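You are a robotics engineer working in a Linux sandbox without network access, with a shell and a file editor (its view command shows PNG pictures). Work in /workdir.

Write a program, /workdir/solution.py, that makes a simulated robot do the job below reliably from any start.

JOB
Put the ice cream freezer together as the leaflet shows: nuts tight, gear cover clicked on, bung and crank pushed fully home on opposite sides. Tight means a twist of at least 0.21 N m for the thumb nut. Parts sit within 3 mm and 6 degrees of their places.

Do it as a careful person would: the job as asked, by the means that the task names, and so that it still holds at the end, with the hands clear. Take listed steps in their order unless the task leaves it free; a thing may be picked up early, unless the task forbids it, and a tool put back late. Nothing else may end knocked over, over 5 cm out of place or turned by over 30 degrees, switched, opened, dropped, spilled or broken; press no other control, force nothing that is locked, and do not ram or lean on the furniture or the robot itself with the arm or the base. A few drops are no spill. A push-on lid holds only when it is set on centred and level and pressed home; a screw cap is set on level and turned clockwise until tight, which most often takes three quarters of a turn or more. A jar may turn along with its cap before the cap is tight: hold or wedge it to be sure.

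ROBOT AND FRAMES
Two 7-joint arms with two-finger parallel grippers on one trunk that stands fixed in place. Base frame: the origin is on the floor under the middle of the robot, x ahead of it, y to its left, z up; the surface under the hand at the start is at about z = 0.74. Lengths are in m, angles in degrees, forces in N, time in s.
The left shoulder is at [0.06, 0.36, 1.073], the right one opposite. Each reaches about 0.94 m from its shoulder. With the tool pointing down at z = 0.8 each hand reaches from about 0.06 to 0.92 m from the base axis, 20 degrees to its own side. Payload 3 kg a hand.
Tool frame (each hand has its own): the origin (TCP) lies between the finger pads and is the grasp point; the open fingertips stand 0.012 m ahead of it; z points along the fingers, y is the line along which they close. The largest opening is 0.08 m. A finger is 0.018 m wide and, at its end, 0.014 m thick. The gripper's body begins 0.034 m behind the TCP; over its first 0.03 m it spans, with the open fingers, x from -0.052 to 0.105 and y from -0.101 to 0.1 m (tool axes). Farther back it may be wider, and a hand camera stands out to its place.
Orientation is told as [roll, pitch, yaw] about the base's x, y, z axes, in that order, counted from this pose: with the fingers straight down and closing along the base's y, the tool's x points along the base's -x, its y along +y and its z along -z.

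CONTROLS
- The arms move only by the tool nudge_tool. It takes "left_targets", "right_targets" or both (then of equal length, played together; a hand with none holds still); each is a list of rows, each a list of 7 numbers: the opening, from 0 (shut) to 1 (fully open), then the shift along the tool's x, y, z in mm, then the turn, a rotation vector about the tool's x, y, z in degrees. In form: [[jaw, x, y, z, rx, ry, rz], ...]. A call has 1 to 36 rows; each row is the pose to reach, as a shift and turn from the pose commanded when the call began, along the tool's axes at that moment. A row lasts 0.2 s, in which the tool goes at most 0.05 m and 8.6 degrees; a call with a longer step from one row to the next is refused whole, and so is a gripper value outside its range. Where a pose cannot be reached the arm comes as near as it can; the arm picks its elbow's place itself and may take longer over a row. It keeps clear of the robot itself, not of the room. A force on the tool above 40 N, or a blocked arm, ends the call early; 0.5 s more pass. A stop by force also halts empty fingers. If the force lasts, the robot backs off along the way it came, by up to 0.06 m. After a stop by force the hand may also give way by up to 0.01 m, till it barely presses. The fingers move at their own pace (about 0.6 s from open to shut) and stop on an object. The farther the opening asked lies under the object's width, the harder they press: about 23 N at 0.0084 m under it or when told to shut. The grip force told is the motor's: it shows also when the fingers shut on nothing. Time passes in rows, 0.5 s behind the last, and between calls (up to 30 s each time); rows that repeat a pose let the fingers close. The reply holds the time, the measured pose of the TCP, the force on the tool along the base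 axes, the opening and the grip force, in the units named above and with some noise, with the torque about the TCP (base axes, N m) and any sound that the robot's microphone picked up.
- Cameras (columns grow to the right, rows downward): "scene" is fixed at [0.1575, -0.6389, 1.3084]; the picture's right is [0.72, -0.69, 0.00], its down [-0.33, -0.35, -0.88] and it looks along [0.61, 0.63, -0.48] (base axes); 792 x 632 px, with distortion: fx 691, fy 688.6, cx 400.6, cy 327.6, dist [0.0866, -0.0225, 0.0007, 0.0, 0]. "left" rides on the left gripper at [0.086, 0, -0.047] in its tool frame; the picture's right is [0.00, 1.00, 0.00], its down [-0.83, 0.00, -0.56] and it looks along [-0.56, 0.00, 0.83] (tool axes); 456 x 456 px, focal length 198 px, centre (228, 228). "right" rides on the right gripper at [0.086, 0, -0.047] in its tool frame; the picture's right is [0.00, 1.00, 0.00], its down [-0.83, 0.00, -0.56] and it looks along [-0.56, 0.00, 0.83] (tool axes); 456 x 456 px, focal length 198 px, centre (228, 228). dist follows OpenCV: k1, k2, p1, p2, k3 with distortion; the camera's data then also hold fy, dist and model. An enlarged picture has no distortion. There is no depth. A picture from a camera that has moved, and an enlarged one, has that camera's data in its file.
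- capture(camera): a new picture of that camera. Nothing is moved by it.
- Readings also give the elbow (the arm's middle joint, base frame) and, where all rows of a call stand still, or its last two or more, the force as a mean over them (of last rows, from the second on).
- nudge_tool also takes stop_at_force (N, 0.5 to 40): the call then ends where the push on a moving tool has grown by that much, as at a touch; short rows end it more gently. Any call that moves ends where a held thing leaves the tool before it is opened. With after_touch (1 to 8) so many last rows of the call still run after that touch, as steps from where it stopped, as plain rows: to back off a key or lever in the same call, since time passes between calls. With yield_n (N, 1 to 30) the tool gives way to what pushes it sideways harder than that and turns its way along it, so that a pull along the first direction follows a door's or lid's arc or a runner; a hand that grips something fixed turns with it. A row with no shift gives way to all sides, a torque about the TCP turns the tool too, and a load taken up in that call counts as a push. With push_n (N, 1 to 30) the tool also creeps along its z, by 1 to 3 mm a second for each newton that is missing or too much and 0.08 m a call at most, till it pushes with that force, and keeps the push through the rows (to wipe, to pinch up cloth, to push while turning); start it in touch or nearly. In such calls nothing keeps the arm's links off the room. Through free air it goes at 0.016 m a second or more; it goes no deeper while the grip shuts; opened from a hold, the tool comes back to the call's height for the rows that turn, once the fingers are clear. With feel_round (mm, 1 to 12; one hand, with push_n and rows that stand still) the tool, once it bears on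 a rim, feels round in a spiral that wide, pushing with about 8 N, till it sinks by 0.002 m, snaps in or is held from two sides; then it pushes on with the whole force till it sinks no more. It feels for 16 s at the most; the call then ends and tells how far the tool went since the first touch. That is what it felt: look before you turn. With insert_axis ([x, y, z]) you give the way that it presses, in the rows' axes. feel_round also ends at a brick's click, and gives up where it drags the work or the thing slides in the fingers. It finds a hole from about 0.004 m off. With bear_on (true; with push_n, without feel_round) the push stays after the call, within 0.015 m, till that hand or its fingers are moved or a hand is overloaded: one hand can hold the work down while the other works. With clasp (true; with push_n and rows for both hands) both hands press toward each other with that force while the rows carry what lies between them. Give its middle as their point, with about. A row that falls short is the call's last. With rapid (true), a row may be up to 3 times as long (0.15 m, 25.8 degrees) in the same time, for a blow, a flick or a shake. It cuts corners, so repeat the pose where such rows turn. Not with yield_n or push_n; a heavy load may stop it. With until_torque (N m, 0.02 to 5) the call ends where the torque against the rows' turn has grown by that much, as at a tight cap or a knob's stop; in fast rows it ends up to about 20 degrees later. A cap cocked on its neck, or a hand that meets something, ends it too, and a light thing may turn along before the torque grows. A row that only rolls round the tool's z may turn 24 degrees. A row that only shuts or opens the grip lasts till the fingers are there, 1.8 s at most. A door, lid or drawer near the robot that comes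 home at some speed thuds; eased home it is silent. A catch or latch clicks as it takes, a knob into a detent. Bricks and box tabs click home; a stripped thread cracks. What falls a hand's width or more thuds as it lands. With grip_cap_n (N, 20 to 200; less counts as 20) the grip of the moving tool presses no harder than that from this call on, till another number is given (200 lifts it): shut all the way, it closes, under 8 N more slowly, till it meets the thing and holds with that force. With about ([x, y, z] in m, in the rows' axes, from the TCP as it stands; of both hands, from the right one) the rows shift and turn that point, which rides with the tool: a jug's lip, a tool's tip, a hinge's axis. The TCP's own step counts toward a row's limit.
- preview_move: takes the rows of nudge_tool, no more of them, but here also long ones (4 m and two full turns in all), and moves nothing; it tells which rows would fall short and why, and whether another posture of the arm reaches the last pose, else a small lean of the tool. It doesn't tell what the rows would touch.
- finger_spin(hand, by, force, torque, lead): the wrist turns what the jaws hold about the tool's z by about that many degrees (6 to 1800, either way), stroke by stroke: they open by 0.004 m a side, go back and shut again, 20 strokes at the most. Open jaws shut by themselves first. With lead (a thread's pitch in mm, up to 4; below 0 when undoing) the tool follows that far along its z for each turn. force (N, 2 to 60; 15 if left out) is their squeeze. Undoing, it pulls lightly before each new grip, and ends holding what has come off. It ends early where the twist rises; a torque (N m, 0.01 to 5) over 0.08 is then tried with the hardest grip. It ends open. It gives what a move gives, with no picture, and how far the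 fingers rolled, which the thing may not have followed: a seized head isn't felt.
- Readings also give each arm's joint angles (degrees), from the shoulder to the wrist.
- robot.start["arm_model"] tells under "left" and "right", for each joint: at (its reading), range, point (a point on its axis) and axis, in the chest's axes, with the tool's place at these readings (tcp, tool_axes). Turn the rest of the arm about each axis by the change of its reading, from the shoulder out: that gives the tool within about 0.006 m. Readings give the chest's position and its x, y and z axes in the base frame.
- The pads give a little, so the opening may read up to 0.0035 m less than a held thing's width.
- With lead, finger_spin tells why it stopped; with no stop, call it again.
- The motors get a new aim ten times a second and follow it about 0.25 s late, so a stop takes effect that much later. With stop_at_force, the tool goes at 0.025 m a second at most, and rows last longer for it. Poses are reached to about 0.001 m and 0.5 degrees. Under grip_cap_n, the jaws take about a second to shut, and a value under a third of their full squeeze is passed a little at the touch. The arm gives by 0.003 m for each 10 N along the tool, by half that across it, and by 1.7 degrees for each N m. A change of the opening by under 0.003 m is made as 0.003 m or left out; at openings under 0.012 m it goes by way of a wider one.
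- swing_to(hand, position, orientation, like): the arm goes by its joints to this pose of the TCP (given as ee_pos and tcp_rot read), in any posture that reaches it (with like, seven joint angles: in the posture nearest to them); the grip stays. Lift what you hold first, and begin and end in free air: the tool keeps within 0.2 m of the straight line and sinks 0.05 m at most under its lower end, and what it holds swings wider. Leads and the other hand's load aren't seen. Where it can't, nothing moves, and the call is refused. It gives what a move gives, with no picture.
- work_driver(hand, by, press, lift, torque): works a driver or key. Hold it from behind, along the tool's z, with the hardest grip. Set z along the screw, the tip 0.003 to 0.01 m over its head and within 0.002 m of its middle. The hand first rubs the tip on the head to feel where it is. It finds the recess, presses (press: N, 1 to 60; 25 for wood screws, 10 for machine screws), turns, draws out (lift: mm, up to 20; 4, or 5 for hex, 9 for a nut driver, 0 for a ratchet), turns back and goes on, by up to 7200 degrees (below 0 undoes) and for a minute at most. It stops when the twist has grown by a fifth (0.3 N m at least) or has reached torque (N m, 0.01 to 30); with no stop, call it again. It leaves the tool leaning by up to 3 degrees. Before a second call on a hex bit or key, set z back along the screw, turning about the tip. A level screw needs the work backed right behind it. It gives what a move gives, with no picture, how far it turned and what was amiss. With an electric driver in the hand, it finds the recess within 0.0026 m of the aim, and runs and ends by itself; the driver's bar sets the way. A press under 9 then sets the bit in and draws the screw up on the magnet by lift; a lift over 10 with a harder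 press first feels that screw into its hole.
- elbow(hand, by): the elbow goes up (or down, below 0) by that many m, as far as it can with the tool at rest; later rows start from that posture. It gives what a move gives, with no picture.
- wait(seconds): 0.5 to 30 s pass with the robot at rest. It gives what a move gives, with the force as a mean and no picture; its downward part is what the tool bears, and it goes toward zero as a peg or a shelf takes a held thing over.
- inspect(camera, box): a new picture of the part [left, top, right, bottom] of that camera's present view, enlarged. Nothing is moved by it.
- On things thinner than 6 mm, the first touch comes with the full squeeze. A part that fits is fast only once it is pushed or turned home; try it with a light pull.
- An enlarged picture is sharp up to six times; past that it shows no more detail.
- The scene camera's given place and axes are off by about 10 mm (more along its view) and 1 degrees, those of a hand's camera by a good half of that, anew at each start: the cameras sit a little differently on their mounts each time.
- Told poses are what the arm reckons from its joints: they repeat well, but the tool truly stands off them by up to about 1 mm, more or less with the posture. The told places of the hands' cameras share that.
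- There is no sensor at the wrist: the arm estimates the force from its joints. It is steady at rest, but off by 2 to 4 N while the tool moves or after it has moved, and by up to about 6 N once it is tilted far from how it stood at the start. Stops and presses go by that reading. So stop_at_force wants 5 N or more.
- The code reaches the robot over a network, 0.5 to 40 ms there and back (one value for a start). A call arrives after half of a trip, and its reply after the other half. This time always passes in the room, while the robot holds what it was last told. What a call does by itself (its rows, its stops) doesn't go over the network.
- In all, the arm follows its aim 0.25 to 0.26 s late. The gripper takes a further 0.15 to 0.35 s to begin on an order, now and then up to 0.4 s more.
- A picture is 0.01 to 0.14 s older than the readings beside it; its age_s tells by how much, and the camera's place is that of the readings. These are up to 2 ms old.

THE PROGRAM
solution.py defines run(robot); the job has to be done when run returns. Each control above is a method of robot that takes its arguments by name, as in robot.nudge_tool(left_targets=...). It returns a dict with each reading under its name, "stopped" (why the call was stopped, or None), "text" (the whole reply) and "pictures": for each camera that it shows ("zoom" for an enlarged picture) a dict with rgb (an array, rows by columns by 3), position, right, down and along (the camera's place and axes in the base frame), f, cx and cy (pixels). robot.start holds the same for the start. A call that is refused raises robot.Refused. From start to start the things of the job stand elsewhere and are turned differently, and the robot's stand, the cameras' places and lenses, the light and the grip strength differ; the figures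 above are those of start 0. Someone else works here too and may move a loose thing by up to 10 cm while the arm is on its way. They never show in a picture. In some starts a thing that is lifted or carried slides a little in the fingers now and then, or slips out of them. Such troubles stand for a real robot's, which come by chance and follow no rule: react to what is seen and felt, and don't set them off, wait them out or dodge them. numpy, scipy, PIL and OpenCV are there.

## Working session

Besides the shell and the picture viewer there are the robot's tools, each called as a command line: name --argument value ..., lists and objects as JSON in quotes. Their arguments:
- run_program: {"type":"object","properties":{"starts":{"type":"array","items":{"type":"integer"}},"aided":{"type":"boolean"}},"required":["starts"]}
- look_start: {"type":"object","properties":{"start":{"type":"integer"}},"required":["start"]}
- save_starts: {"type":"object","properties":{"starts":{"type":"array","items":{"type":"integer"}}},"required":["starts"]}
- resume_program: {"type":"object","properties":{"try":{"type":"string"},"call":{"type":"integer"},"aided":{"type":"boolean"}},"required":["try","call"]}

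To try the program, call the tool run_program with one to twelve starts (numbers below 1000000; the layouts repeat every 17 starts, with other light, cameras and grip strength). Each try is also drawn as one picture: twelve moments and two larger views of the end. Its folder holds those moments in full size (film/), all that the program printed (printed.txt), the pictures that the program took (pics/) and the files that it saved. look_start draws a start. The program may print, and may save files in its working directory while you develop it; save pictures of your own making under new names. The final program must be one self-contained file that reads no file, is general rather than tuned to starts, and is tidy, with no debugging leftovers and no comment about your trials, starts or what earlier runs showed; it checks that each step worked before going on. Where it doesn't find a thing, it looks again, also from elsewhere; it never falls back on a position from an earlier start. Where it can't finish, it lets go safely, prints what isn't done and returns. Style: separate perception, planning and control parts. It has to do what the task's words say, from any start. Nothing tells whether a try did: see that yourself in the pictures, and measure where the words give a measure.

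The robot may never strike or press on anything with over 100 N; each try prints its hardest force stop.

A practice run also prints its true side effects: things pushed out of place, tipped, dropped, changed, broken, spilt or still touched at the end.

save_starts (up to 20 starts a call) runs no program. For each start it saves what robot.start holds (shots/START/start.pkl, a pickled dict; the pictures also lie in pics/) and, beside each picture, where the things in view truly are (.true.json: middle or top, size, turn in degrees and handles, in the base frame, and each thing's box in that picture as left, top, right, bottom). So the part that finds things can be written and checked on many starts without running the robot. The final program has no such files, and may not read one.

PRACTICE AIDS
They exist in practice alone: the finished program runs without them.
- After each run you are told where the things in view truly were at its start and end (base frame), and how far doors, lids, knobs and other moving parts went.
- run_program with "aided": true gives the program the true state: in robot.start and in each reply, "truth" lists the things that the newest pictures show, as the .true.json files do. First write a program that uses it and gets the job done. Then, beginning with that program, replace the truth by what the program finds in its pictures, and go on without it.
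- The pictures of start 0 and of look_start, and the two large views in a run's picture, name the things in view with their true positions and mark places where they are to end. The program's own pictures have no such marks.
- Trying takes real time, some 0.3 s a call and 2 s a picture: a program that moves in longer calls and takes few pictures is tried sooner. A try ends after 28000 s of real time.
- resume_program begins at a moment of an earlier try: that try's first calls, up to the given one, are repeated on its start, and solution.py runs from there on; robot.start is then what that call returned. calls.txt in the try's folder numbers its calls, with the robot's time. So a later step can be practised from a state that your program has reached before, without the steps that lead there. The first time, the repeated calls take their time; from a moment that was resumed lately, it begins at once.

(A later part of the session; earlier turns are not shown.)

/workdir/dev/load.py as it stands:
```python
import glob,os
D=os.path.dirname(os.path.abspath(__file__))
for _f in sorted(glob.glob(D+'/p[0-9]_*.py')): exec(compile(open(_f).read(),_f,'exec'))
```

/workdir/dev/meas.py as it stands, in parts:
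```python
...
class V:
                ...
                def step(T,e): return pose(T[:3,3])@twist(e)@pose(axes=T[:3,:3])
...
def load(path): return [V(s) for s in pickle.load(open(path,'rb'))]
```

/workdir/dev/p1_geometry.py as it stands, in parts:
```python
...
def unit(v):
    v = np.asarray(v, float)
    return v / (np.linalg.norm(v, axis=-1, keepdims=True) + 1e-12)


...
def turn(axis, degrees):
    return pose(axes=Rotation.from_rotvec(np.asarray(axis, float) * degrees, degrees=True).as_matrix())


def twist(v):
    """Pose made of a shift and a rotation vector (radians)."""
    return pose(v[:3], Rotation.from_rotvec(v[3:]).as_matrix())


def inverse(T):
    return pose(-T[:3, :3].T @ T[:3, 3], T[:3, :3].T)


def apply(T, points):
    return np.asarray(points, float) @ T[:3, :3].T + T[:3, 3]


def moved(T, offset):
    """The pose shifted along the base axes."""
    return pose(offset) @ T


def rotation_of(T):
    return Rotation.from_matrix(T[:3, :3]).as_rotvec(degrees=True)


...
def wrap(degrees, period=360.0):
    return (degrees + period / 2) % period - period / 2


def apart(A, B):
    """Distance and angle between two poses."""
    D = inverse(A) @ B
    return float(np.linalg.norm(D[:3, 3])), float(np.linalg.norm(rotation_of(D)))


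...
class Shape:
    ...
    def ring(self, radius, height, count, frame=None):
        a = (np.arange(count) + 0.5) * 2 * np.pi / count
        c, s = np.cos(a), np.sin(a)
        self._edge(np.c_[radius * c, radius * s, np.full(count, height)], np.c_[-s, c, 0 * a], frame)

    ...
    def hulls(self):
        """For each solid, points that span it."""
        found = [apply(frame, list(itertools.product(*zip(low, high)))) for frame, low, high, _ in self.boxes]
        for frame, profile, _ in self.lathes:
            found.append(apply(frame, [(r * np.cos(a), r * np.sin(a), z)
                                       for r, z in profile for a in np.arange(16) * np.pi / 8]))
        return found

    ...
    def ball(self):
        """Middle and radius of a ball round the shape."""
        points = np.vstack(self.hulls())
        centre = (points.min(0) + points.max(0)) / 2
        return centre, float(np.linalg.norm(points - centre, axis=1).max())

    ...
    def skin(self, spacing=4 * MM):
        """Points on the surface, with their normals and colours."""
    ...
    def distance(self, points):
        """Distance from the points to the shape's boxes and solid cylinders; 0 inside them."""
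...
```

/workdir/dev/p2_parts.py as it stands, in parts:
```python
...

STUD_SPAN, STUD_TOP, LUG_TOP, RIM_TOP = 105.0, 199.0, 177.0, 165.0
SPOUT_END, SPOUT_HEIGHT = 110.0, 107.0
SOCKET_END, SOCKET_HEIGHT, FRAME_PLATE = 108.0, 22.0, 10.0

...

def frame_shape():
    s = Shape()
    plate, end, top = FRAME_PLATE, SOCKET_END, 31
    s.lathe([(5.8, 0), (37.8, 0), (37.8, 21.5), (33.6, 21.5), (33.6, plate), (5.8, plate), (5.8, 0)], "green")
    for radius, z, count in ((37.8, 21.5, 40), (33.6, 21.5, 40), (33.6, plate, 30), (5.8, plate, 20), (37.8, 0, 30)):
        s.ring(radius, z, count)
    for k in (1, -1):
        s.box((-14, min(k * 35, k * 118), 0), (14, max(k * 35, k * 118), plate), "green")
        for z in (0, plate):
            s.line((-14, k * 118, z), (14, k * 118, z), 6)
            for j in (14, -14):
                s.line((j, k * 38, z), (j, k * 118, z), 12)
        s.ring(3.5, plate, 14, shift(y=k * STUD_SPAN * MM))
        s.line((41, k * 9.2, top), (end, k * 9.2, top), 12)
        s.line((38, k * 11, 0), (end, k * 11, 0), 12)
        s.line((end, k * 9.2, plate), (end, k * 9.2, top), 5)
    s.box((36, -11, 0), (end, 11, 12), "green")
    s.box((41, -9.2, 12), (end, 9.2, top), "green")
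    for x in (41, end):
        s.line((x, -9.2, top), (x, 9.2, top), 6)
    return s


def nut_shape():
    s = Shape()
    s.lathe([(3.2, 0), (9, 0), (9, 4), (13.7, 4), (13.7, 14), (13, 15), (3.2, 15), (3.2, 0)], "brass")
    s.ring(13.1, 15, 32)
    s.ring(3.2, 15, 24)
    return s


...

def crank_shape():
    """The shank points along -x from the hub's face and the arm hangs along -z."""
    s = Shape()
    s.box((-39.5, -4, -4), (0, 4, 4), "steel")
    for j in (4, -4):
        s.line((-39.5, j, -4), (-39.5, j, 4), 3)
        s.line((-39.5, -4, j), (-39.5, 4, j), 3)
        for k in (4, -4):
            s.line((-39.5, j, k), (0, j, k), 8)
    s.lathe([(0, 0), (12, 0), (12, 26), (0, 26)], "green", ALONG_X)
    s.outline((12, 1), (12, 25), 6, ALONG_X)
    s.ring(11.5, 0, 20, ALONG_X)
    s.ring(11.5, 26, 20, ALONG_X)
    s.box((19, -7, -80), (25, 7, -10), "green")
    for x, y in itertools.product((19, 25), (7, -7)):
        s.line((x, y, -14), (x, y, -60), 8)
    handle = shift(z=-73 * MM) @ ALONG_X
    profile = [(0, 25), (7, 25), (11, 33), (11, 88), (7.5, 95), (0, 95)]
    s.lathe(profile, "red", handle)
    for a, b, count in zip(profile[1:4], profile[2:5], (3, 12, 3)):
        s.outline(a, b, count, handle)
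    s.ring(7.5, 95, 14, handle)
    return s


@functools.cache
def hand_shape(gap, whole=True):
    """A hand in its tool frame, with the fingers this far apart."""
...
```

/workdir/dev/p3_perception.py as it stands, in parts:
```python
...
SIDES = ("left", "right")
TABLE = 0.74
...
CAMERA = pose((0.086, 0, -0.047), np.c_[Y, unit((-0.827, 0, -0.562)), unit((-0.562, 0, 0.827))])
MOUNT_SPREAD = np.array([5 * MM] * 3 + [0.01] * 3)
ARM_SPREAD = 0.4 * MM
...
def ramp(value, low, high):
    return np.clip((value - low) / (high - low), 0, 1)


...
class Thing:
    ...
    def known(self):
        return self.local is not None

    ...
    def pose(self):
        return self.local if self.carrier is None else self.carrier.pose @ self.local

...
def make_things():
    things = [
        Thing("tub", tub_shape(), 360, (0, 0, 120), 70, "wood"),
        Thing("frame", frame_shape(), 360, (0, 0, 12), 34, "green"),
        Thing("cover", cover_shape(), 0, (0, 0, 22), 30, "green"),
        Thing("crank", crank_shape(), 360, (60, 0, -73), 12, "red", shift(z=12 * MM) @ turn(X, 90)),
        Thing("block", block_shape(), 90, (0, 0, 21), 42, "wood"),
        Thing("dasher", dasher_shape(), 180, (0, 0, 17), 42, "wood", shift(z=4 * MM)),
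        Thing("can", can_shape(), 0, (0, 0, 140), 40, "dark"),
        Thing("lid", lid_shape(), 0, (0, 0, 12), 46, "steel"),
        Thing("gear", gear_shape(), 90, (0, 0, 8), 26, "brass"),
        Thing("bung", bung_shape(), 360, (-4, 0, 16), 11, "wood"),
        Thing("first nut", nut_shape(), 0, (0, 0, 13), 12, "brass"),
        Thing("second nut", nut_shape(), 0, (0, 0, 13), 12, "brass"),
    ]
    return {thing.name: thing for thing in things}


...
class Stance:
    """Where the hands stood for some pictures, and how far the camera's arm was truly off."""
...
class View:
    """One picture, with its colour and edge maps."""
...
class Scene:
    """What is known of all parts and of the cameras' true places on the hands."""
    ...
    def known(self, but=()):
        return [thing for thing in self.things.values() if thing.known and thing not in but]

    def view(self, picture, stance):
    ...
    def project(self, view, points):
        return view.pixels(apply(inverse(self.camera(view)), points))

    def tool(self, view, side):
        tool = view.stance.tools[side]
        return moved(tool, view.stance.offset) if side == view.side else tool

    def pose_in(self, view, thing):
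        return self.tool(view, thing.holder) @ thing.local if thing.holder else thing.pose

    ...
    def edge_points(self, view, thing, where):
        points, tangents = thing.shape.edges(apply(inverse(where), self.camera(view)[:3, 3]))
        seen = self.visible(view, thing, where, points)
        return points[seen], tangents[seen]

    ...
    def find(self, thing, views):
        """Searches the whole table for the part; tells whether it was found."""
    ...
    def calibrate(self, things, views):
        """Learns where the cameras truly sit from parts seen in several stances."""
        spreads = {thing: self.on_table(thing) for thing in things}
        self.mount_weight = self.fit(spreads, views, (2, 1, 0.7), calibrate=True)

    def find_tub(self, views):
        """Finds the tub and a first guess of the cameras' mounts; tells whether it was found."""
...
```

View /workdir/pics/m1.png

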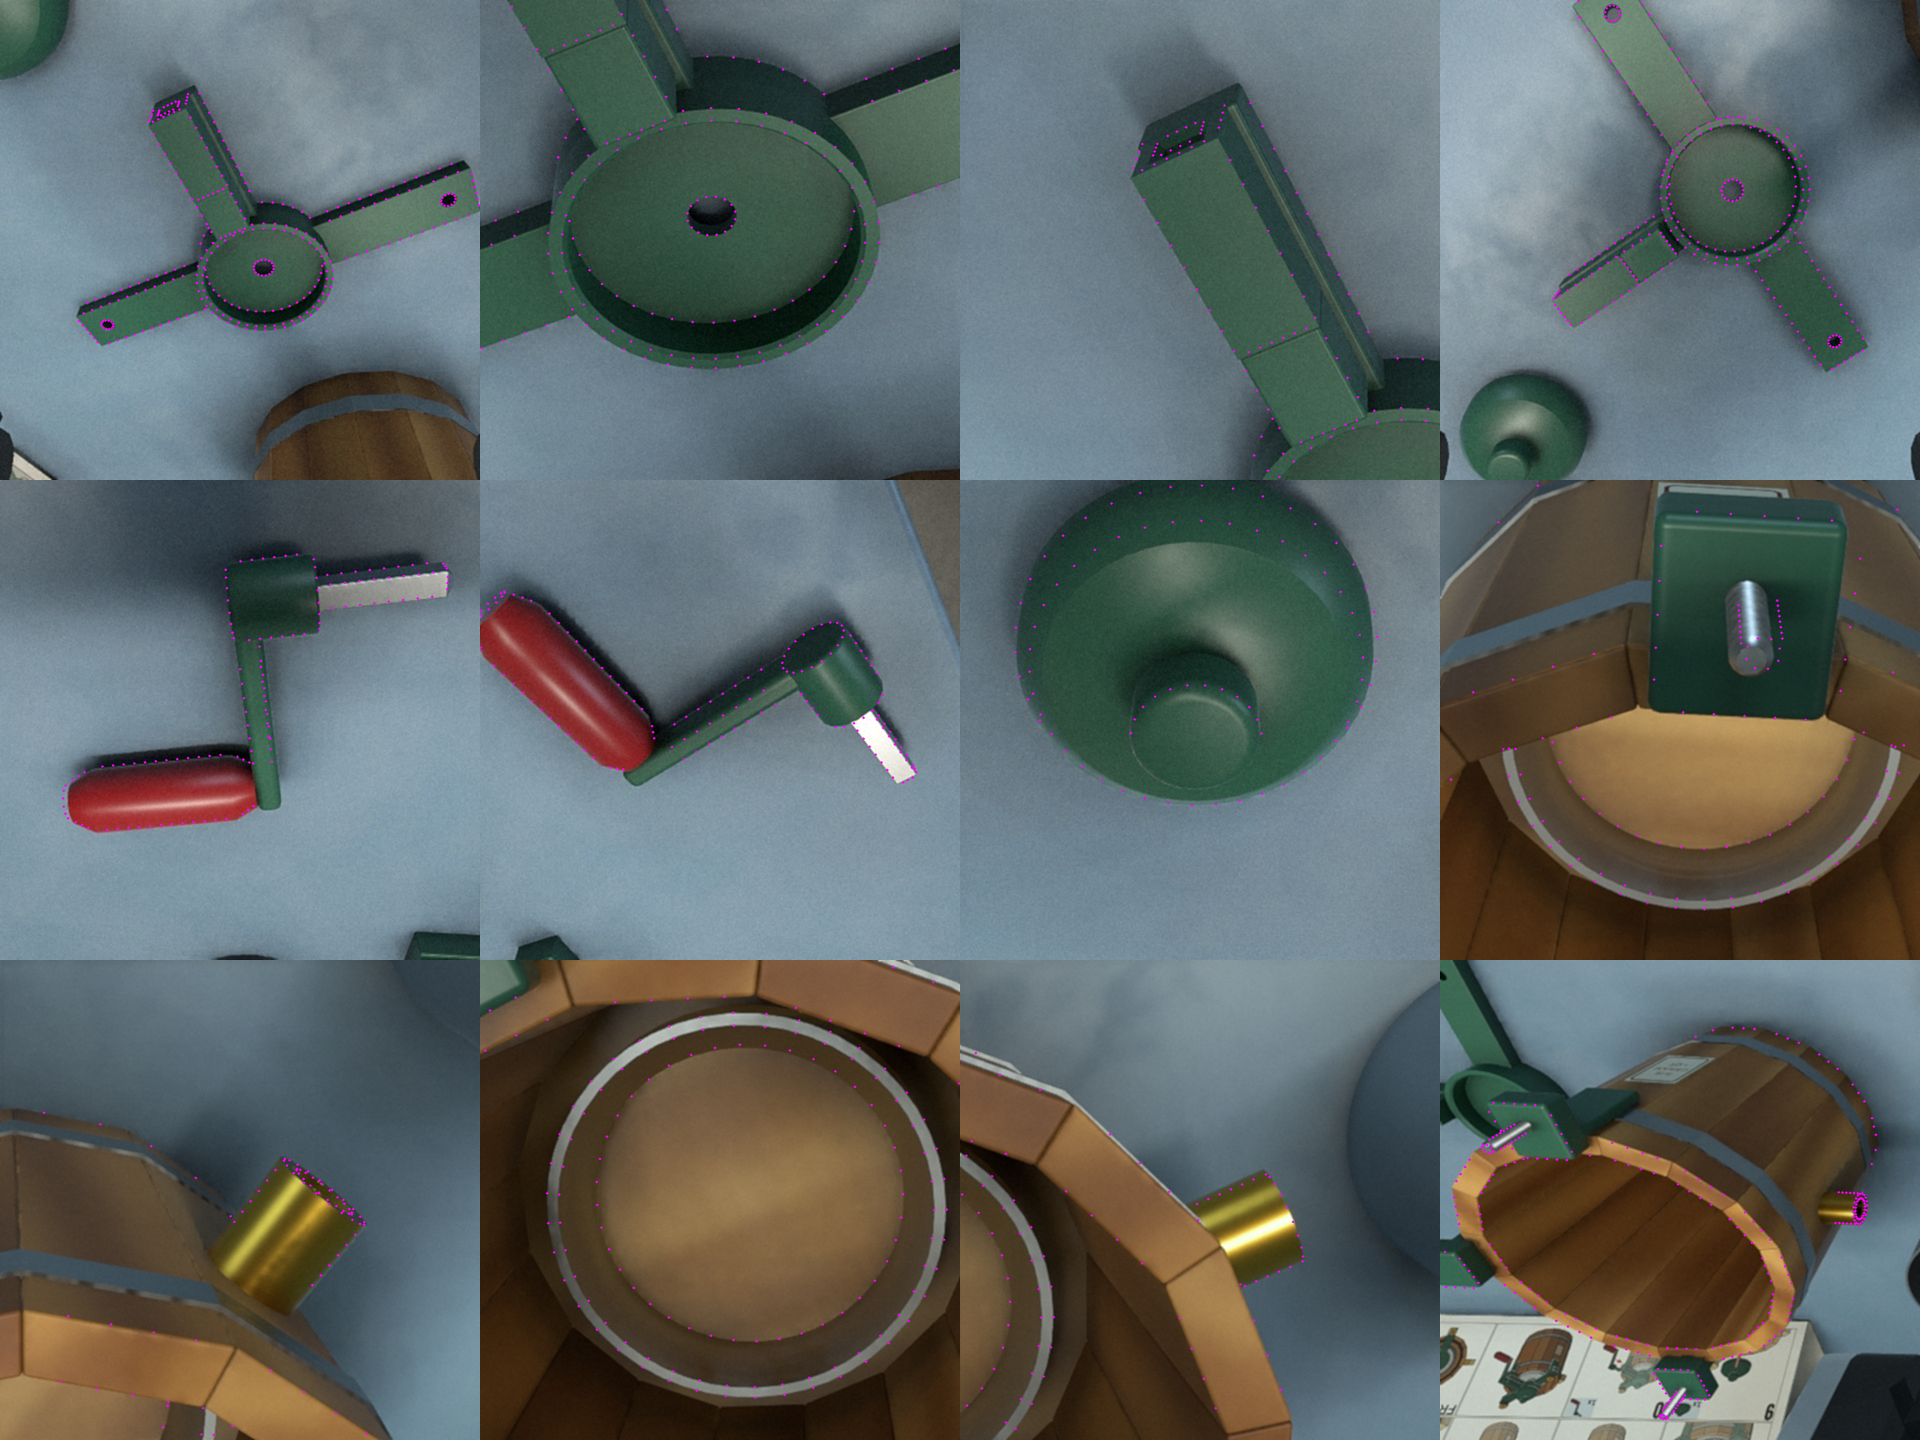

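```bash
cd /workdir/dev; export OMP_NUM_THREADS=1; python3 - <<'E'
s=open('p2_parts.py').read()
s=s.replace("105.0, 199.0, 177.0, 165.0","104.0, 199.0, 177.0, 165.0").replace("108.0, 22.0, 10.0","106.5, 20.5, 10.0")
a=s.index("def frame_shape"); b=s.index("def nut_shape")
f=s[a:b].replace("37.8","37").replace("33.6","33.3").replace("5.8","5.6").replace("9.2","9").replace("41","40.4").replace("SOCKET_END, 31","SOCKET_END, 30.3").replace("3.5, plate","3.6, plate")
s=s[:a]+f+s[b:]
a=s.index("def crank_shape"); b=s.index("@functools.cache")
f=s[a:b].replace("39.5","38").replace("73","72").replace("(11, 33), (11, 88), (7.5, 95), (0, 95)","(11.8, 33.5), (11.8, 86), (7, 95.5), (0, 95.5)").replace("s.ring(7.5, 95,","s.ring(7, 95.5,").replace("(19, 25)","(18.5, 25)").replace("11.5, 26","11.5, 25.6")
s=s[:a]+f+s[b:]
open('p2_parts.py','w').write(s)
s=open('p3_perception.py').read()
s=s.replace("(60, 0, -73)","(60, 0, -72)")
open('p3_perception.py','w').write(s)
E
cat > p4_planning.py <<'E'


# ----------------------------------------------------------------------------
# Planning: what an arm can reach, how far it stays from things, and its ways
# ----------------------------------------------------------------------------

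SHOULDERS = {"left": np.array([0.06, 0.36, 1.073]), "right": np.array([0.06, -0.36, 1.073])}
UPPER_ARM, FOREARM, WRIST_OFFSET, HAND_LENGTH = 0.3266, 0.3928, 0.088, 0.207
ROLL_MIDDLE, ROLL_RANGE = -45.0, 164.0
DOWN = pose(axes=np.diag([-1.0, 1.0, -1.0]))
FULL_GAP = 0.08


def tool_pose(position, yaw=0.0, pitch=0.0, roll=0.0):
    return pose(position) @ turn(Z, yaw) @ turn(Y, pitch) @ turn(X, roll) @ DOWN


def aimed_at(point, distance, yaw, pitch=0.0):
    """The tool pose from which the hand's camera looks at the point."""
    axes = tool_pose((0, 0, 0), yaw, pitch)
    return moved(axes, point - apply(axes @ CAMERA, distance * Z))


@dataclass
class Posture:
    """The arm behind a tool pose, with its elbow up."""

    elbow: np.ndarray
    wrist: np.ndarray
    flange: np.ndarray
    slack: float
    roll: float

    @classmethod
    def of(cls, side, tool):
        shoulder, axis = SHOULDERS[side], tool[:3, 2]
        flange = tool[:3, 3] - HAND_LENGTH * axis
        forearm = unit(flange - shoulder)
        for _ in range(4):
            across = unit(forearm - (forearm @ axis) * axis)
            wrist = flange - WRIST_OFFSET * across
            span, way = np.linalg.norm(wrist - shoulder), unit(wrist - shoulder)
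            ahead = min((UPPER_ARM ** 2 - FOREARM ** 2 + span ** 2) / (2 * span), UPPER_ARM)
            up = unit(Z - way[2] * way)
            elbow = shoulder + ahead * way + np.sqrt(max(UPPER_ARM ** 2 - ahead ** 2, 0)) * up
            link = unit(wrist - elbow)
            forearm = unit(link - 0.215 * unit(up - (up @ link) * link))
        roll = np.degrees(np.arctan2(across @ tool[:3, 1], -across @ tool[:3, 0])) * (-1 if side == "left" else 1)
        return cls(elbow, wrist, flange, UPPER_ARM + FOREARM - span, wrap(roll - ROLL_MIDDLE))

    @property
    def reachable(self):
        return self.slack > 8 * MM and abs(self.roll) < ROLL_RANGE - 8

    @property
    def strain(self):
        return ramp(-self.slack, -0.04, 0) ** 2 + ramp(abs(self.roll), 110, ROLL_RANGE) ** 2


def distance_to_link(points, a, b):
    share = np.clip((points - a) @ (b - a) / ((b - a) @ (b - a)), 0, 1)
    return np.linalg.norm(points - a - share[:, None] * (b - a), axis=1)


class Surroundings:
    """Everything that one hand has to keep clear of, as points."""

    FAR = 0.04

    def __init__(self, solids):
        self.clouds = []
        for shape, where in solids:
            centre, radius = shape.ball()
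            self.clouds.append((apply(where, shape.skin(6 * MM)[0]), apply(where, centre), radius))

    def near(self, centre, radius):
        clouds = [points for points, middle, size in self.clouds if np.linalg.norm(middle - centre) < size + radius + self.FAR]
        points = np.vstack(clouds + [np.empty((0, 3))])
        return points[np.linalg.norm(points - centre, axis=1) < radius + self.FAR]

    def room_for(self, shape, where):
        centre, radius = shape.ball()
        points = self.near(apply(where, centre), radius)
        return float(np.min(shape.distance(apply(inverse(where), points)), initial=self.FAR))

    def room_for_arm(self, side, tool, gap):
        hand, arm = hand_shape(round(gap, 3)), Posture.of(side, tool)
        body = apply(tool, np.vstack(hand.hulls()[6:]))
        room = min(self.room_for(hand, tool), body[:, 2].min() - TABLE)
        for a, b in ((arm.flange, arm.wrist), (arm.wrist, arm.elbow)):
            points = self.near((a + b) / 2, np.linalg.norm(b - a) / 2 + 0.06)
            room = min(room, np.min(distance_to_link(points, a, b), initial=1) - 0.06, min(a[2], b[2]) - 0.06 - TABLE)
        return room


def sweep(start, goal, step, angle, laps=0):
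    """Poses from start to goal: along a line, turning about the vertical and leaning over evenly."""
    change = pose(axes=goal[:3, :3] @ start[:3, :3].T)
    _, _, z, w = Rotation.from_matrix(change[:3, :3]).as_quat()
    spin = wrap(2 * np.degrees(np.arctan2(z, w))) + 360 * laps
    tip = rotation_of(turn(Z, -spin) @ change)
    way = goal[:3, 3] - start[:3, 3]
    count = max(1, int(np.ceil(max(np.linalg.norm(way) / step, np.hypot(spin, np.linalg.norm(tip)) / angle))))
    return [pose(start[:3, 3] + share * way) @ turn(Z, share * spin) @ turn(tip, share) @ pose(axes=start[:3, :3])
            for share in np.arange(1, count + 1) / count]


def way_between(side, start, goal, step=0.015, angle=4.0):
    """The sweep that turns the way round that the wrist allows."""
    def winding(laps):
        rolls = [Posture.of(side, tool).roll for tool in [start] + sweep(start, goal, 0.1, 30, laps)]
        return abs(np.unwrap(rolls, period=360)).max() + abs(laps)

    return sweep(start, goal, step, angle, min((0, 1, -1), key=winding))


def plan_route(side, start, goal, gap, load, surroundings):
    """A clear way for the hand and its load, lifted as far as needed; None if there is none."""
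    def room(tool):
        free = surroundings.room_for_arm(side, tool, gap)
        return min(free, surroundings.room_for(load.shape, tool @ load.local)) if load else free

    def at_height(tool, height):
        return moved(tool, max(height - tool[2, 3], 0) * Z)

    def in_reach(tool):
        inward = unit((SHOULDERS[side] - tool[:3, 3]) * (1, 1, 0))
        return moved(tool, inward * max(15 * MM - Posture.of(side, tool).slack, 0) * 1.2)

    ends = [(tool[:3, 3], room(tool)) for tool in (start, goal)]

    def clear(tool):
        wanted = min([15 * MM] + [free - 2 * MM + 0.1 * np.linalg.norm(tool[:3, 3] - end) for end, free in ends])
        return Posture.of(side, tool).slack > 2 * MM and room(tool) > wanted

    lowest = min(start[2, 3], goal[2, 3])
    routes = [[start, goal]] + [[start, in_reach(at_height(start, height)), in_reach(at_height(goal, height)), goal]
                                for height in np.arange(lowest + 0.04, 1.27, 0.04)]
    for corners in routes:
        legs = [way_between(side, a, b) for a, b in zip(corners, corners[1:]) if apart(a, b) > (1e-5, 0)or apart(a, b)[1] > 0.01]
        if all(clear(tool) for leg in legs for tool in leg):
            return legs
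    return None
E
cat > t3.py <<'E'
from t1 import *
for f in ('004_start0','007_start0','005_start0'):
    try: S=pickle.load(open(f'../runs/{f}/shots.pkl','rb'))
    except: continue
    last=None
    for s in S[::2]:
        r=s['read'];h=s['hand']; T=tool_pose(r[h+'_ee_pos'],*r[h+'_tcp_rot'][::-1]); p=Posture.of(h,T)
        if last is not None and np.allclose(last,T): continue
        last=T; print(h,np.round(r[h+'_tcp_rot']),r[h+'_joint angles'][3:],round(p.roll+ROLL_MIDDLE),round(p.slack,3),np.round(p.elbow-r[h+'_elbow'],2))
E
python3 t3.py
```

```text
right [ 0. -0. -0.] [135.9, -0.7, 33.5, 10.0] 10 0.299 [-0.  0. -0.]
right [ -0.  20. -40.] [114.4, 16.8, 59.2, 33.9] 34 0.199 [ 0. -0.  0.]
right [-0.  0. 60.] [86.6, -8.5, 54.0, -50.8] -55 0.096 [-0.    0.02  0.  ]
right [-0. -0.  0.] [100.1, -2.3, 52.4, 22.4] 21 0.141 [-0.    0.01  0.  ]
right [ 0. -0. 60.] [95.5, -7.1, 54.4, -40.9] -45 0.125 [-0.01  0.02  0.  ]
right [ -0.  20. -40.] [60.9, 15.2, 82.2, 51.7] 51 0.031 [-0.  0.  0.]
left [  0.  -0. -50.] [133.2, -8.2, 31.4, -27.4] -33 0.286 [-0.01 -0.02  0.  ]
left [ 0.  0. -0.] [137.2, -2.6, 30.8, 9.3] 8 0.306 [-0.   -0.01  0.  ]
left [-0. 20. 40.] [118.1, 15.4, 55.3, 32.1] 31 0.214 [-0.   -0.01  0.  ]
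left [ -0.  -0. -50.] [122.3, -2.0, 44.5, -47.8] -49 0.234 [-0.   -0.01 -0.  ]
left [-0. -0. -0.] [121.2, 1.3, 36.5, -8.9] -8 0.229 [-0.  0. -0.]
left [-0. 20. 40.] [94.6, 13.7, 67.8, 21.5] 23 0.122 [-0.    0.01  0.  ]
left [0. 0. 0.] [75.0, 1.1, 71.7, -5.5] -5 0.062 [-0.  0. -0.]
left [ -0.   0. -60.] [49.5, -4.6, 82.3, -68.4] -70 0.014 [ 0.   -0.01 -0.  ]
left [ -2.   3. -53.] [31.6, -5.2, 93.0, -61.3] -62 0.001 [ 0. -0. -0.]
left [ 0. -0.  0.] [92.1, -0.4, 62.1, 6.1] 6 0.113 [-0. -0. -0.]
left [ -0.   0. -60.] [80.1, -4.8, 67.1, -58.3] -61 0.076 [ 0.   -0.01  0.  ]
left [ -4.  13. -31.] [28.4, -4.4, 103.4, -27.6] -28 0.0 [ 0. -0. -0.]
left [ 0. -0.  0.] [89.3, 0.4, 66.0, 22.1] 22 0.104 [0. 0. 0.]
left [ -0.   0. -60.] [84.4, -2.9, 68.2, -42.8] -44 0.089 [-0.   -0.01  0.  ]
left [ -3.  13. -30.] [27.6, -0.8, 106.5, -11.6] -12 0.0 [-0.    0.    0.01]
left [-0.  0. -0.] [114.2, -0.1, 68.4, -6.3] -6 0.197 [-0. -0.  0.]
left [  0.   0. -70.] [101.4, -0.9, 70.7, -63.6] -64 0.146 [-0. -0. -0.]
left [ 0. 10. 45.] [84.8, 9.0, 80.7, 62.3] 62 0.089 [-0. -0.  0.]
right [-0.  0. -0.] [110.4, -0.1, 69.0, 4.3] 4 0.182 [-0.  0.  0.]
right [ 0.  0. 70.] [94.5, -1.9, 72.8, -51.5] -53 0.121 [-0.    0.01  0.  ]
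right [  0.  10. -45.] [84.3, 9.1, 78.9, 72.0] 71 0.088 [-0.  0.  0.]
right [  0. -56.  90.] [127.1, 61.1, 61.4, -108.5] -110 0.254 [-0.    0.02  0.  ]
right [ -1. -56.  90.] [127.4, 61.3, 60.8, -109.0] -111 0.255 [-0.    0.02  0.  ]Traceback (most recent call last):
  File "/workdir/dev/t3.py", line 7, in <module>
    r=s['read'];h=s['hand']; T=tool_pose(r[h+'_ee_pos'],*r[h+'_tcp_rot'][::-1]); p=Posture.of(h,T)
                                         ~^^^^^^^^^^^^^
KeyError: 'scene_ee_pos'
```

```bash
cd /workdir/dev; python3 - <<'E'
s=open('p4_planning.py').read()
s=s.replace(" if apart(a, b) > (1e-5, 0)or apart(a, b)[1] > 0.01]"," if not np.allclose(a, b)]")
s+='''

@dataclass
class Grasp:
    """A tool pose in a part's frame, the part's width there and the opening to come with."""

    tool: np.ndarray
    width: float
    opening: float
    cost: float = 0.0


def grasps_for(thing):
    def made(point, yaws, pitches, width, opening, cost=0.0, round_about=False):
        for yaw, pitch in itertools.product(yaws, pitches):
            for side in (0, 180) if round_about else (0,):
                tool = turn(Z, yaw * round_about) @ tool_pose(np.array(point) * MM, side if round_about else yaw, pitch)
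                yield Grasp(inverse(thing.rest) @ tool, width * MM, opening * MM, cost + abs(pitch - pitches[0]) / 20)

    anyway, square_on = range(0, 360, 15), range(0, 360, 90)
    kind = thing.name.split()[-1]
    if kind == "tub":
        return list(made((0, 84, 150), np.arange(16) * 22.5, (0,), 12, 44, round_about=True))
    if kind == "can":
        return list(made((0, 45.2, 134), anyway, (0, -12, -24, -34), 1.6, 20, round_about=True))
    if kind == "dasher":
        return list(made((0, 0, 187), square_on, (0, -10, -20, -30), 6.9, 30))
    if kind == "lid":
        return list(made((0, 0, 30), anyway, (0, -15, 15, -25), 30, 56))
    if kind == "frame":
        return [grasp for x in (52, 64, 78) for grasp in made((x, 0, 25), (180, 0), (0, -15, 15), 18, 36, (x - 52) / 20)]
    if kind == "nut":
        return list(made((0, 0, 13.5), anyway, (0,), 27.5, 48)) + list(made((0, 0, 16), anyway, (20, -20, 32), 27.5, 48, 2))
    if kind == "gear":
        return list(made((0, 0, 22), square_on, (0, -15, 15), 19.2, 36))
    if kind == "cover":
        return list(made((0, 0, 42), anyway, (0, -12, -24, -32), 24, 46))
    if kind == "bung":
        return list(made((-13, 0, 16.5), (180,), (40, 34), 20, 40)) + list(made((-9, 0, 15), (0, 180), (0, 20, -20), 20, 40, 2))
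    return list(made((9, 0, 17), (0,), (30, 20, 10, 0), 24, 42)) + list(made((8, 0, 15), (180,), (0, -20), 24, 42, 2))


def tool_cost(side, tools, gap, surroundings):
    """How awkward these tool poses are; infinite if one is out of reach or lacks room."""
    arms = [Posture.of(side, tool) for tool in tools]
    if not all(arm.reachable for arm in arms):
        return np.inf
    room = min(surroundings.room_for_arm(side, tool, gap) for tool in tools)
    if room < 3 * MM:
        return np.inf
    farthest = max(apply(tool, np.vstack(hand_shape(FULL_GAP).hulls()))[:, 0].max() for tool in tools)
    return 2 * max(arm.strain for arm in arms) + 2 * ramp(-room, -0.02, 0) ** 2 + 50 * max(farthest - 0.93, 0)
'''
open('p4_planning.py','w').write(s)
E
cat > p5_control.py <<'E'


# ----------------------------------------------------------------------------
# Control: moves the hands and takes pictures
# ----------------------------------------------------------------------------

class Trouble(Exception):
    """Something went otherwise than planned."""


class Rig:
    """The robot with its newest readings."""

    def __init__(self, robot):
        self.robot, self.reading = robot, robot.start
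        self.hands = {side: Hand(self, side) for side in SIDES}

    def act(self, control, **arguments):
        try:
            self.reading = getattr(self.robot, control)(**arguments)
        except self.robot.Refused as refusal:
            raise Trouble(f"{control} was refused: {refusal}") from None
        return self.reading

    def stance(self, side):
        return Stance(side, {key: hand.pose for key, hand in self.hands.items()},
                      {key: hand.gap for key, hand in self.hands.items()})

    def picture(self, side, box=None):
        if box is None:
            return self.robot.capture(camera=side)["pictures"][side]
        return self.robot.inspect(camera=side, box=[int(round(edge)) for edge in box])["pictures"]["zoom"]


class Hand:
    """One arm with its gripper."""

    def __init__(self, rig, side):
        self.rig, self.side = rig, side
        self.opening = FULL_GAP

    def read(self, name):
        return self.rig.reading[f"{self.side}_{name}"]

    @property
    def pose(self):
        return tool_pose(self.read("ee_pos"), *self.read("tcp_rot")[::-1])

    @property
    def gap(self):
        return self.read("finger_gap")

    @property
    def force(self):
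        return np.array(self.read("contact_force"))

    def send(self, steps, **options):
        """Plays poses given in the tool's present frame; tells why the call stopped, if it did."""
        rows = [[self.opening / FULL_GAP, *map(float, step[:3, 3] / MM), *map(float, rotation_of(step))] for step in steps]
        return self.rig.act("nudge_tool", **{f"{self.side}_targets": rows}, **options)["stopped"]

    def follow(self, poses, **options):
        while poses:
            steps = [inverse(self.pose) @ tool for tool in poses[:36]]
            steps = list(itertools.takewhile(lambda step: np.linalg.norm(rotation_of(step)) < 165, steps))
            stopped = self.send(steps, **options)
            if stopped:
                return stopped
            distance, angle = apart(self.pose, poses[len(steps) - 1])
            if distance > 0.015 or angle > 5:
                raise Trouble(f"the {self.side} arm fell short")
            poses = poses[len(steps):]
        return None

    def move(self, goal, step=0.02, angle=6.0, **options):
        return self.follow(sweep(self.pose, goal, step, angle), **options)

    def shift_by(self, offset, step=0.02, **options):
        return self.move(moved(self.pose, offset), step, **options)

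    def set_jaws(self, opening):
        if opening != self.opening:
            self.opening = opening
            self.send([np.eye(4)] * 2)
E
cat > p6_job.py <<'E'


# ----------------------------------------------------------------------------
# Skills: looking, travelling, picking up and setting down
# ----------------------------------------------------------------------------

PARKED = {"left": tool_pose((0.42, 0.50, 1.12), -25, 5), "right": tool_pose((0.42, -0.50, 1.12), 25, 5)}
LOOKOUTS = {
    "left": [tool_pose((0.60, 0.42, 1.12)), tool_pose((0.66, 0.30, 1.12), -70), tool_pose((0.66, 0.12, 1.12), 45, 10)],
    "right": [tool_pose((0.62, -0.32, 1.12)), tool_pose((0.66, -0.17, 1.12), 70), tool_pose((0.62, -0.02, 1.12), -45, 10)],
}


class Worker:
    """The robot's skills with the parts on the table."""

    def __init__(self, robot):
        self.rig, self.scene = Rig(robot), Scene()
        self.hands = self.rig.hands

    def other(self, hand):
        return self.hands["right" if hand.side == "left" else "left"]

    def load_of(self, hand):
        return next((thing for thing in self.scene.known() if thing.carrier is hand), None)

    def surroundings(self, but=(), hand=None):
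        """The parts, but these and what they carry; with a hand, the other hand too."""
        solids = [(thing.shape, thing.pose) for thing in self.scene.known(but) if thing.carrier not in but]
        if hand:
            solids.append((hand_shape(round(self.other(hand).gap, 3)), self.other(hand).pose))
        return Surroundings(solids)

    # Looking

    def look(self, hand, *subjects):
        """One picture for each subject: the whole view for None, else enlarged round these points."""
        stance, views = self.rig.stance(hand.side), []
        camera = hand.pose @ CAMERA @ twist(self.scene.mounts[hand.side])
        for points in subjects:
            box = None if points is None else box_round(apply(inverse(camera), points))
            if points is None or box is not None:
                views.append(self.scene.view(self.rig.picture(hand.side, box), stance))
        return views

    def travel(self, hand, goal):
        load = self.load_of(hand)
        around = self.surroundings([load] if load else [], hand)
        legs = plan_route(hand.side, hand.pose, goal, max(hand.gap, hand.opening), load, around)
        if legs is None:
            raise Trouble(f"no clear way for the {hand.side} hand")
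        if hand.follow([tool for leg in legs for tool in leg[:-1:2] + leg[-1:]]):
            raise Trouble(f"the {hand.side} hand was stopped on its way")

    def park(self, hand):
        if apart(hand.pose, PARKED[hand.side])[0] > 0.02:
            self.travel(hand, PARKED[hand.side])

    def survey(self):
        """Finds all parts and calibrates both cameras on them."""
        scene, wide, close = self.scene, [], []
        self.park(self.hands["right"])
        for side, hand in self.hands.items():
            for lookout in LOOKOUTS[side]:
                self.travel(hand, lookout)
                views = self.look(hand, None, np.array([(0.62, -0.1, 0.8), (0.62, 0.26, 0.8), (0.9, -0.1, 0.9), (0.9, 0.26, 0.9)]))
                wide.append(views[0])
                close += views[1:]
            self.park(hand)
        if not scene.find_tub(wide):
            raise Trouble("the tub was not found")
        for thing in scene.things.values():
            if not thing.known and thing.name != "dasher":
                scene.find(thing, wide)
        scene.calibrate(scene.known(), wide + close)
E
cat >> p3_perception.py <<'E'


def box_round(points, margin=8 * MM):
    """The square of a hand camera's view that holds these points (in its frame); None if none shows."""
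    points = points[points[:, 2] > 0.03]
    uv = points[:, :2] / points[:, 2:] * CAMERA_FOCAL + CAMERA_SIZE / 2
    if not ((uv > 0) & (uv < CAMERA_SIZE)).all(1).any():
        return None
    low, high = np.clip(uv.min(0), 0, CAMERA_SIZE), np.clip(uv.max(0), 0, CAMERA_SIZE)
    half = int(np.clip((high - low).max() / 2 + CAMERA_FOCAL * margin / points[:, 2].mean(), CAMERA_SIZE / 12, CAMERA_SIZE / 2))
    middle = np.clip(np.rint((low + high) / 2), half, CAMERA_SIZE - half)
    return [*(middle - half), *(middle + half)]
E
sed -i 's/^MOUNT_SPREAD = /CAMERA_SIZE, CAMERA_FOCAL = 456, 198.0\nMOUNT_SPREAD = /' p3_perception.py
cat > harness.py <<'E'


# ---- development harness (not part of the final program) ----
import pickle, time, base64, traceback
class Tap:
    def __init__(s, robot, n0): s.r=robot; s.n=n0; s.start=robot.start; s.Refused=robot.Refused; s.truth={}; s.log=open('log.txt','w')
    def __getattr__(s, name):
        def f(**k):
            t=time.time()
            try: r=getattr(s.r,name)(**k)
            finally: s.n+=1
            for x in r.get('truth') or []: s.truth[x['name']+(str(np.round(x['centre'],2)) if 'nut' in x['name'] else '')]=x
            if name not in('inspect','capture','preview_move'):
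                h=k.get('hand') or ('left' if 'left_targets' in k else 'right'); rows=k.get(h+'_targets',[])
                rest=' | '.join(l for l in r['text'].split('\n') if not l.startswith(('left_','right_','chest','clock','left ','right ')))
                print(s.n,name,h,len(rows),np.round(rows[-1],1).tolist() if rows else '',{a:b for a,b in k.items() if 'targets' not in a},'->',r[h+'_ee_pos'],r[h+'_tcp_rot'],'F',r[h+'_contact_force'],'M',r[h+'_wrist_torque'],'gap',r[h+'_finger_gap'],r['stopped'] or '',rest,'%.1fs'%(time.time()-t),file=s.log,flush=True)
            return r
        return f
JOB=None; SHOTS=[]
def say(*a): print(f'[{JOB.rig.robot.n}]',*a); print('##',*a,file=JOB.rig.robot.log,flush=True)
def state_of(job):
    sc=job.scene
    return dict(things={n:(t.local,getattr(t.carrier,'side',None) or getattr(t.carrier,'name',None)) for n,t in sc.things.items()},mounts=sc.mounts,w=sc.mount_weight,tc=sc.table_colours,op={s:h.opening for s,h in job.hands.items()},n=job.rig.robot.n,reading={k:v for k,v in job.rig.reading.items() if k not in('pictures',)})
def checkpoint(name):
    pickle.dump(state_of(JOB),open(f'ck_{name}.pkl','wb')); say('checkpoint',name)
def restore(job,st):
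    sc=job.scene
    for n,(l,c) in st['things'].items(): sc[n].local=l; sc[n].carrier=job.hands.get(c) or sc.things.get(c)
    sc.mounts=st['mounts']; sc.mount_weight=st['w']; sc.table_colours=st['tc']
    for s,h in job.hands.items(): h.opening=st['op'][s]
    if 'left_ee_pos' not in job.rig.reading: job.rig.reading=st['reading']
def fmt(T): return '%s rot %s'%(np.round(T[:3,3]/MM,1),np.round(Rotation.from_matrix(T[:3,:3]).as_euler('xyz',degrees=True),1))
def overlay(sc,view,things,k=1):
    im=cv2.resize(view.rgb,None,fx=k,fy=k,interpolation=cv2.INTER_CUBIC).copy()
    for t in things:
        if not t.known: continue
        w=sc.pose_in(view,t); P=sc.edge_points(view,t,w)[0]
        for u in sc.project(view,apply(w,P)): cv2.circle(im,tuple(int(x) for x in ((u+.5)*k-.5)*16),14*k,(255,0,255),-1,cv2.LINE_AA,4)
    return im
NV=[0]
def dump(views,things,tag):
    for v in views:
        NV[0]+=1; im=overlay(JOB.scene,v,things); cv2.putText(im,f'{NV[0]} {tag}',(3,14),0,.5,(255,255,0),1)
        cv2.imwrite(f'v{NV[0]:03d}.jpg',im[...,::-1],[1,92])
def keep(views,tag):
    for v in views: SHOTS.append(dict(tag=tag,hand=v.side,pic=v.picture,stance=(id(v.stance),v.stance.tools,v.stance.gaps),state=state_of(JOB),read={}))
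_vi=View.__init__
def _init(s,p,st): _vi(s,p,st); s.picture=p
View.__init__=_init
def run(robot):
    global JOB
    np.set_printoptions(suppress=True,linewidth=200)
    st=pickle.loads(base64.b64decode(STATE)) if STATE else None
    JOB=(globals().get('Assembly') or Worker)(Tap(robot,st['n'] if st else 0)); t=time.time()
    if st: restore(JOB,st)
    try: experiment(JOB)
    except Exception: print(traceback.format_exc()[-1500:])
    if SHOTS: pickle.dump(SHOTS,open('shots.pkl','wb'))
    say('real s',round(time.time()-t))
E
cat > build.py <<'E'
import sys,glob,base64,pickle,os
os.chdir(os.path.dirname(os.path.abspath(__file__)))
src=''.join(open(f).read() for f in sorted(glob.glob('p[0-9]_*.py')))
if len(sys.argv)>1:
    st=''
    if len(sys.argv)>2:
        b=open(f'../runs/{sys.argv[2]}/ck_{sys.argv[3]}.pkl','rb').read(); st=base64.b64encode(b).decode(); print('resume',sys.argv[2],'call',pickle.loads(b)['n'])
    src+=open('harness.py').read()+f'\nSTATE={st!r}\n'+open(sys.argv[1]).read()
compile(src,'s','exec'); open('../solution.py','w').write(src)
E
cat > x.py <<'E'
def experiment(j):
    sc=j.scene; j.survey(); checkpoint('survey')
    for t in sc.known(): say(t.name,fmt(t.pose))
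    L,R=j.hands['left'],j.hands['right']; tub=sc['tub']
    def shot(h,point,dist,yaw,pitch,subs,tag):
        try: j.travel(h,aimed_at(point,dist,yaw,pitch))
        except Trouble as e: say(tag,yaw,pitch,e); return
        v=j.look(h,*subs); keep(v,tag)
    def ball(T,p,r): return apply(T,(np.array(p)+r*np.r_[np.eye(3),-np.eye(3)])*MM)
    allt=np.vstack([apply(tub.pose,h) for h in tub.shape.hulls()])
    sp=ball(tub.pose,(-104,0,107),14); st=ball(tub.pose,(0,-102,185),20); s2=ball(tub.pose,(0,102,185),20); pad=ball(tub.pose,(100,0,175),20)
    for yaw,pitch,d in ((-30,-25,.2),(-50,-15,.22),(-90,0,.25),(0,-30,.2),(-130,10,.22)):
        shot(L,sp.mean(0),d,yaw,pitch,[allt,sp,st,s2],'tub')
    for yaw,pitch,d in ((0,-25,.16),(60,-10,.16),(0,25,.2)):
        shot(L,st.mean(0),d,yaw,pitch,[allt,st,s2,pad],'tub')
    for n in ('lid','first nut','gear'):
        shot(L,sc[n].middle,.17,0,-35,[apply(sc[n].pose,np.vstack(sc[n].shape.hulls()))],n)
    shot(L,sc['can'].position,.33,0,33,[ball(sc['can'].pose,(0,0,20),50)],'can')
    j.park(L)
    f=sc['frame']; so=ball(f.pose,(106,0,18),16)
    for yaw,pitch in ((70,-20),(100,-25),(60,-35)): shot(R,so.mean(0),.17,yaw,pitch,[apply(f.pose,np.vstack(f.shape.hulls())),so],'frame')
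    c=sc['cover']
    for yaw,pitch,d in ((0,-40,.2),(60,-30,.2),(30,0,.2),(90,10,.2)): shot(R,c.middle,d,yaw,pitch,[apply(c.pose,np.vstack(c.shape.hulls()))],'cover')
    j.park(R)
E
python3 build.py x.py
```

```text
(no output)
```

run_program --starts '[0]' --aided true

```text
start 0: the program ran to its end; ended at 86 s after 70 calls; force stops 0; side effects: none; picture: runs/008_start0/film.png
truly, at the start (base frame, m): wooden freezer tub middle [0.77, 0.102, 0.839], turned -94.0 degrees; cream can middle [0.816, 0.296, 0.81], turned -102.0 degrees; dasher middle [0.861, 0.423, 0.841], turned -85.0 degrees; can lid middle [0.674, 0.299, 0.754], turned -87.0 degrees; gear frame middle [0.75, -0.122, 0.755], turned -95.0 degrees; drive gear middle [0.661, 0.439, 0.751], turned -73.0 degrees; freezer crank middle [0.599, -0.276, 0.752], turned -83.0 degrees; wooden bung middle [0.583, 0.291, 0.75], turned -81.0 degrees; gear cover middle [0.788, -0.272, 0.761], turned 33.0 degrees; thumb nut middle [0.577, 0.187, 0.747], turned 31.0 degrees; thumb nut middle [0.595, 0.122, 0.747], turned -29.0 degrees
truly, at the end (base frame, m): wooden freezer tub middle [0.77, 0.102, 0.84], turned -94.0 degrees; cream can middle [0.816, 0.296, 0.81], turned -102.0 degrees; dasher middle [0.861, 0.423, 0.841], turned -85.0 degrees; can lid middle [0.674, 0.299, 0.754], turned -87.0 degrees; gear frame middle [0.75, -0.122, 0.755], turned -95.0 degrees; drive gear middle [0.661, 0.439, 0.751], turned -73.0 degrees; freezer crank middle [0.599, -0.276, 0.752], turned -83.0 degrees; wooden bung middle [0.583, 0.291, 0.75], turned -81.0 degrees; gear cover middle [0.788, -0.272, 0.761], turned 33.0 degrees; thumb nut middle [0.577, 0.187, 0.747], turned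 31.0 degrees; thumb nut middle [0.595, 0.122, 0.747], turned -29.0 degrees
[21] checkpoint survey
[21] tub [771.2 105.8 740. ] rot [  0.   -0.  176.6]
[21] frame [753.7 -88.1 740. ] rot [ -0.    0.  -94.5]
[21] cover [ 788.5 -273.3  740. ] rot [0. 0. 0.]
[21] crank [ 560.8 -254.5  752. ] rot [ 90.    0.  -82.5]
[21] block [861.3 424.4 740. ] rot [-0.  -0.   4.4]
[21] can [816.9 296.6 740. ] rot [-0.  0.  0.]
[21] lid [674.5 299.2 740. ] rot [ 0. -0. -0.]
[21] gear [661.2 440.3 740. ] rot [ 0.   0.  15.2]
[21] bung [583.5 291.7 740. ] rot [ -0.    0.  -79.7]
[21] first nut [595.3 122.  740. ] rot [-0. -0. -0.]
[21] second nut [577.7 187.2 740. ] rot [-0. -0. -0.]
[31] tub -90 0 no clear way for the left hand
[36] tub -130 10 no clear way for the left hand
[45] tub 0 25 no clear way for the left hand
[51] can 0 33 no clear way for the left hand
[70] real s 72
```

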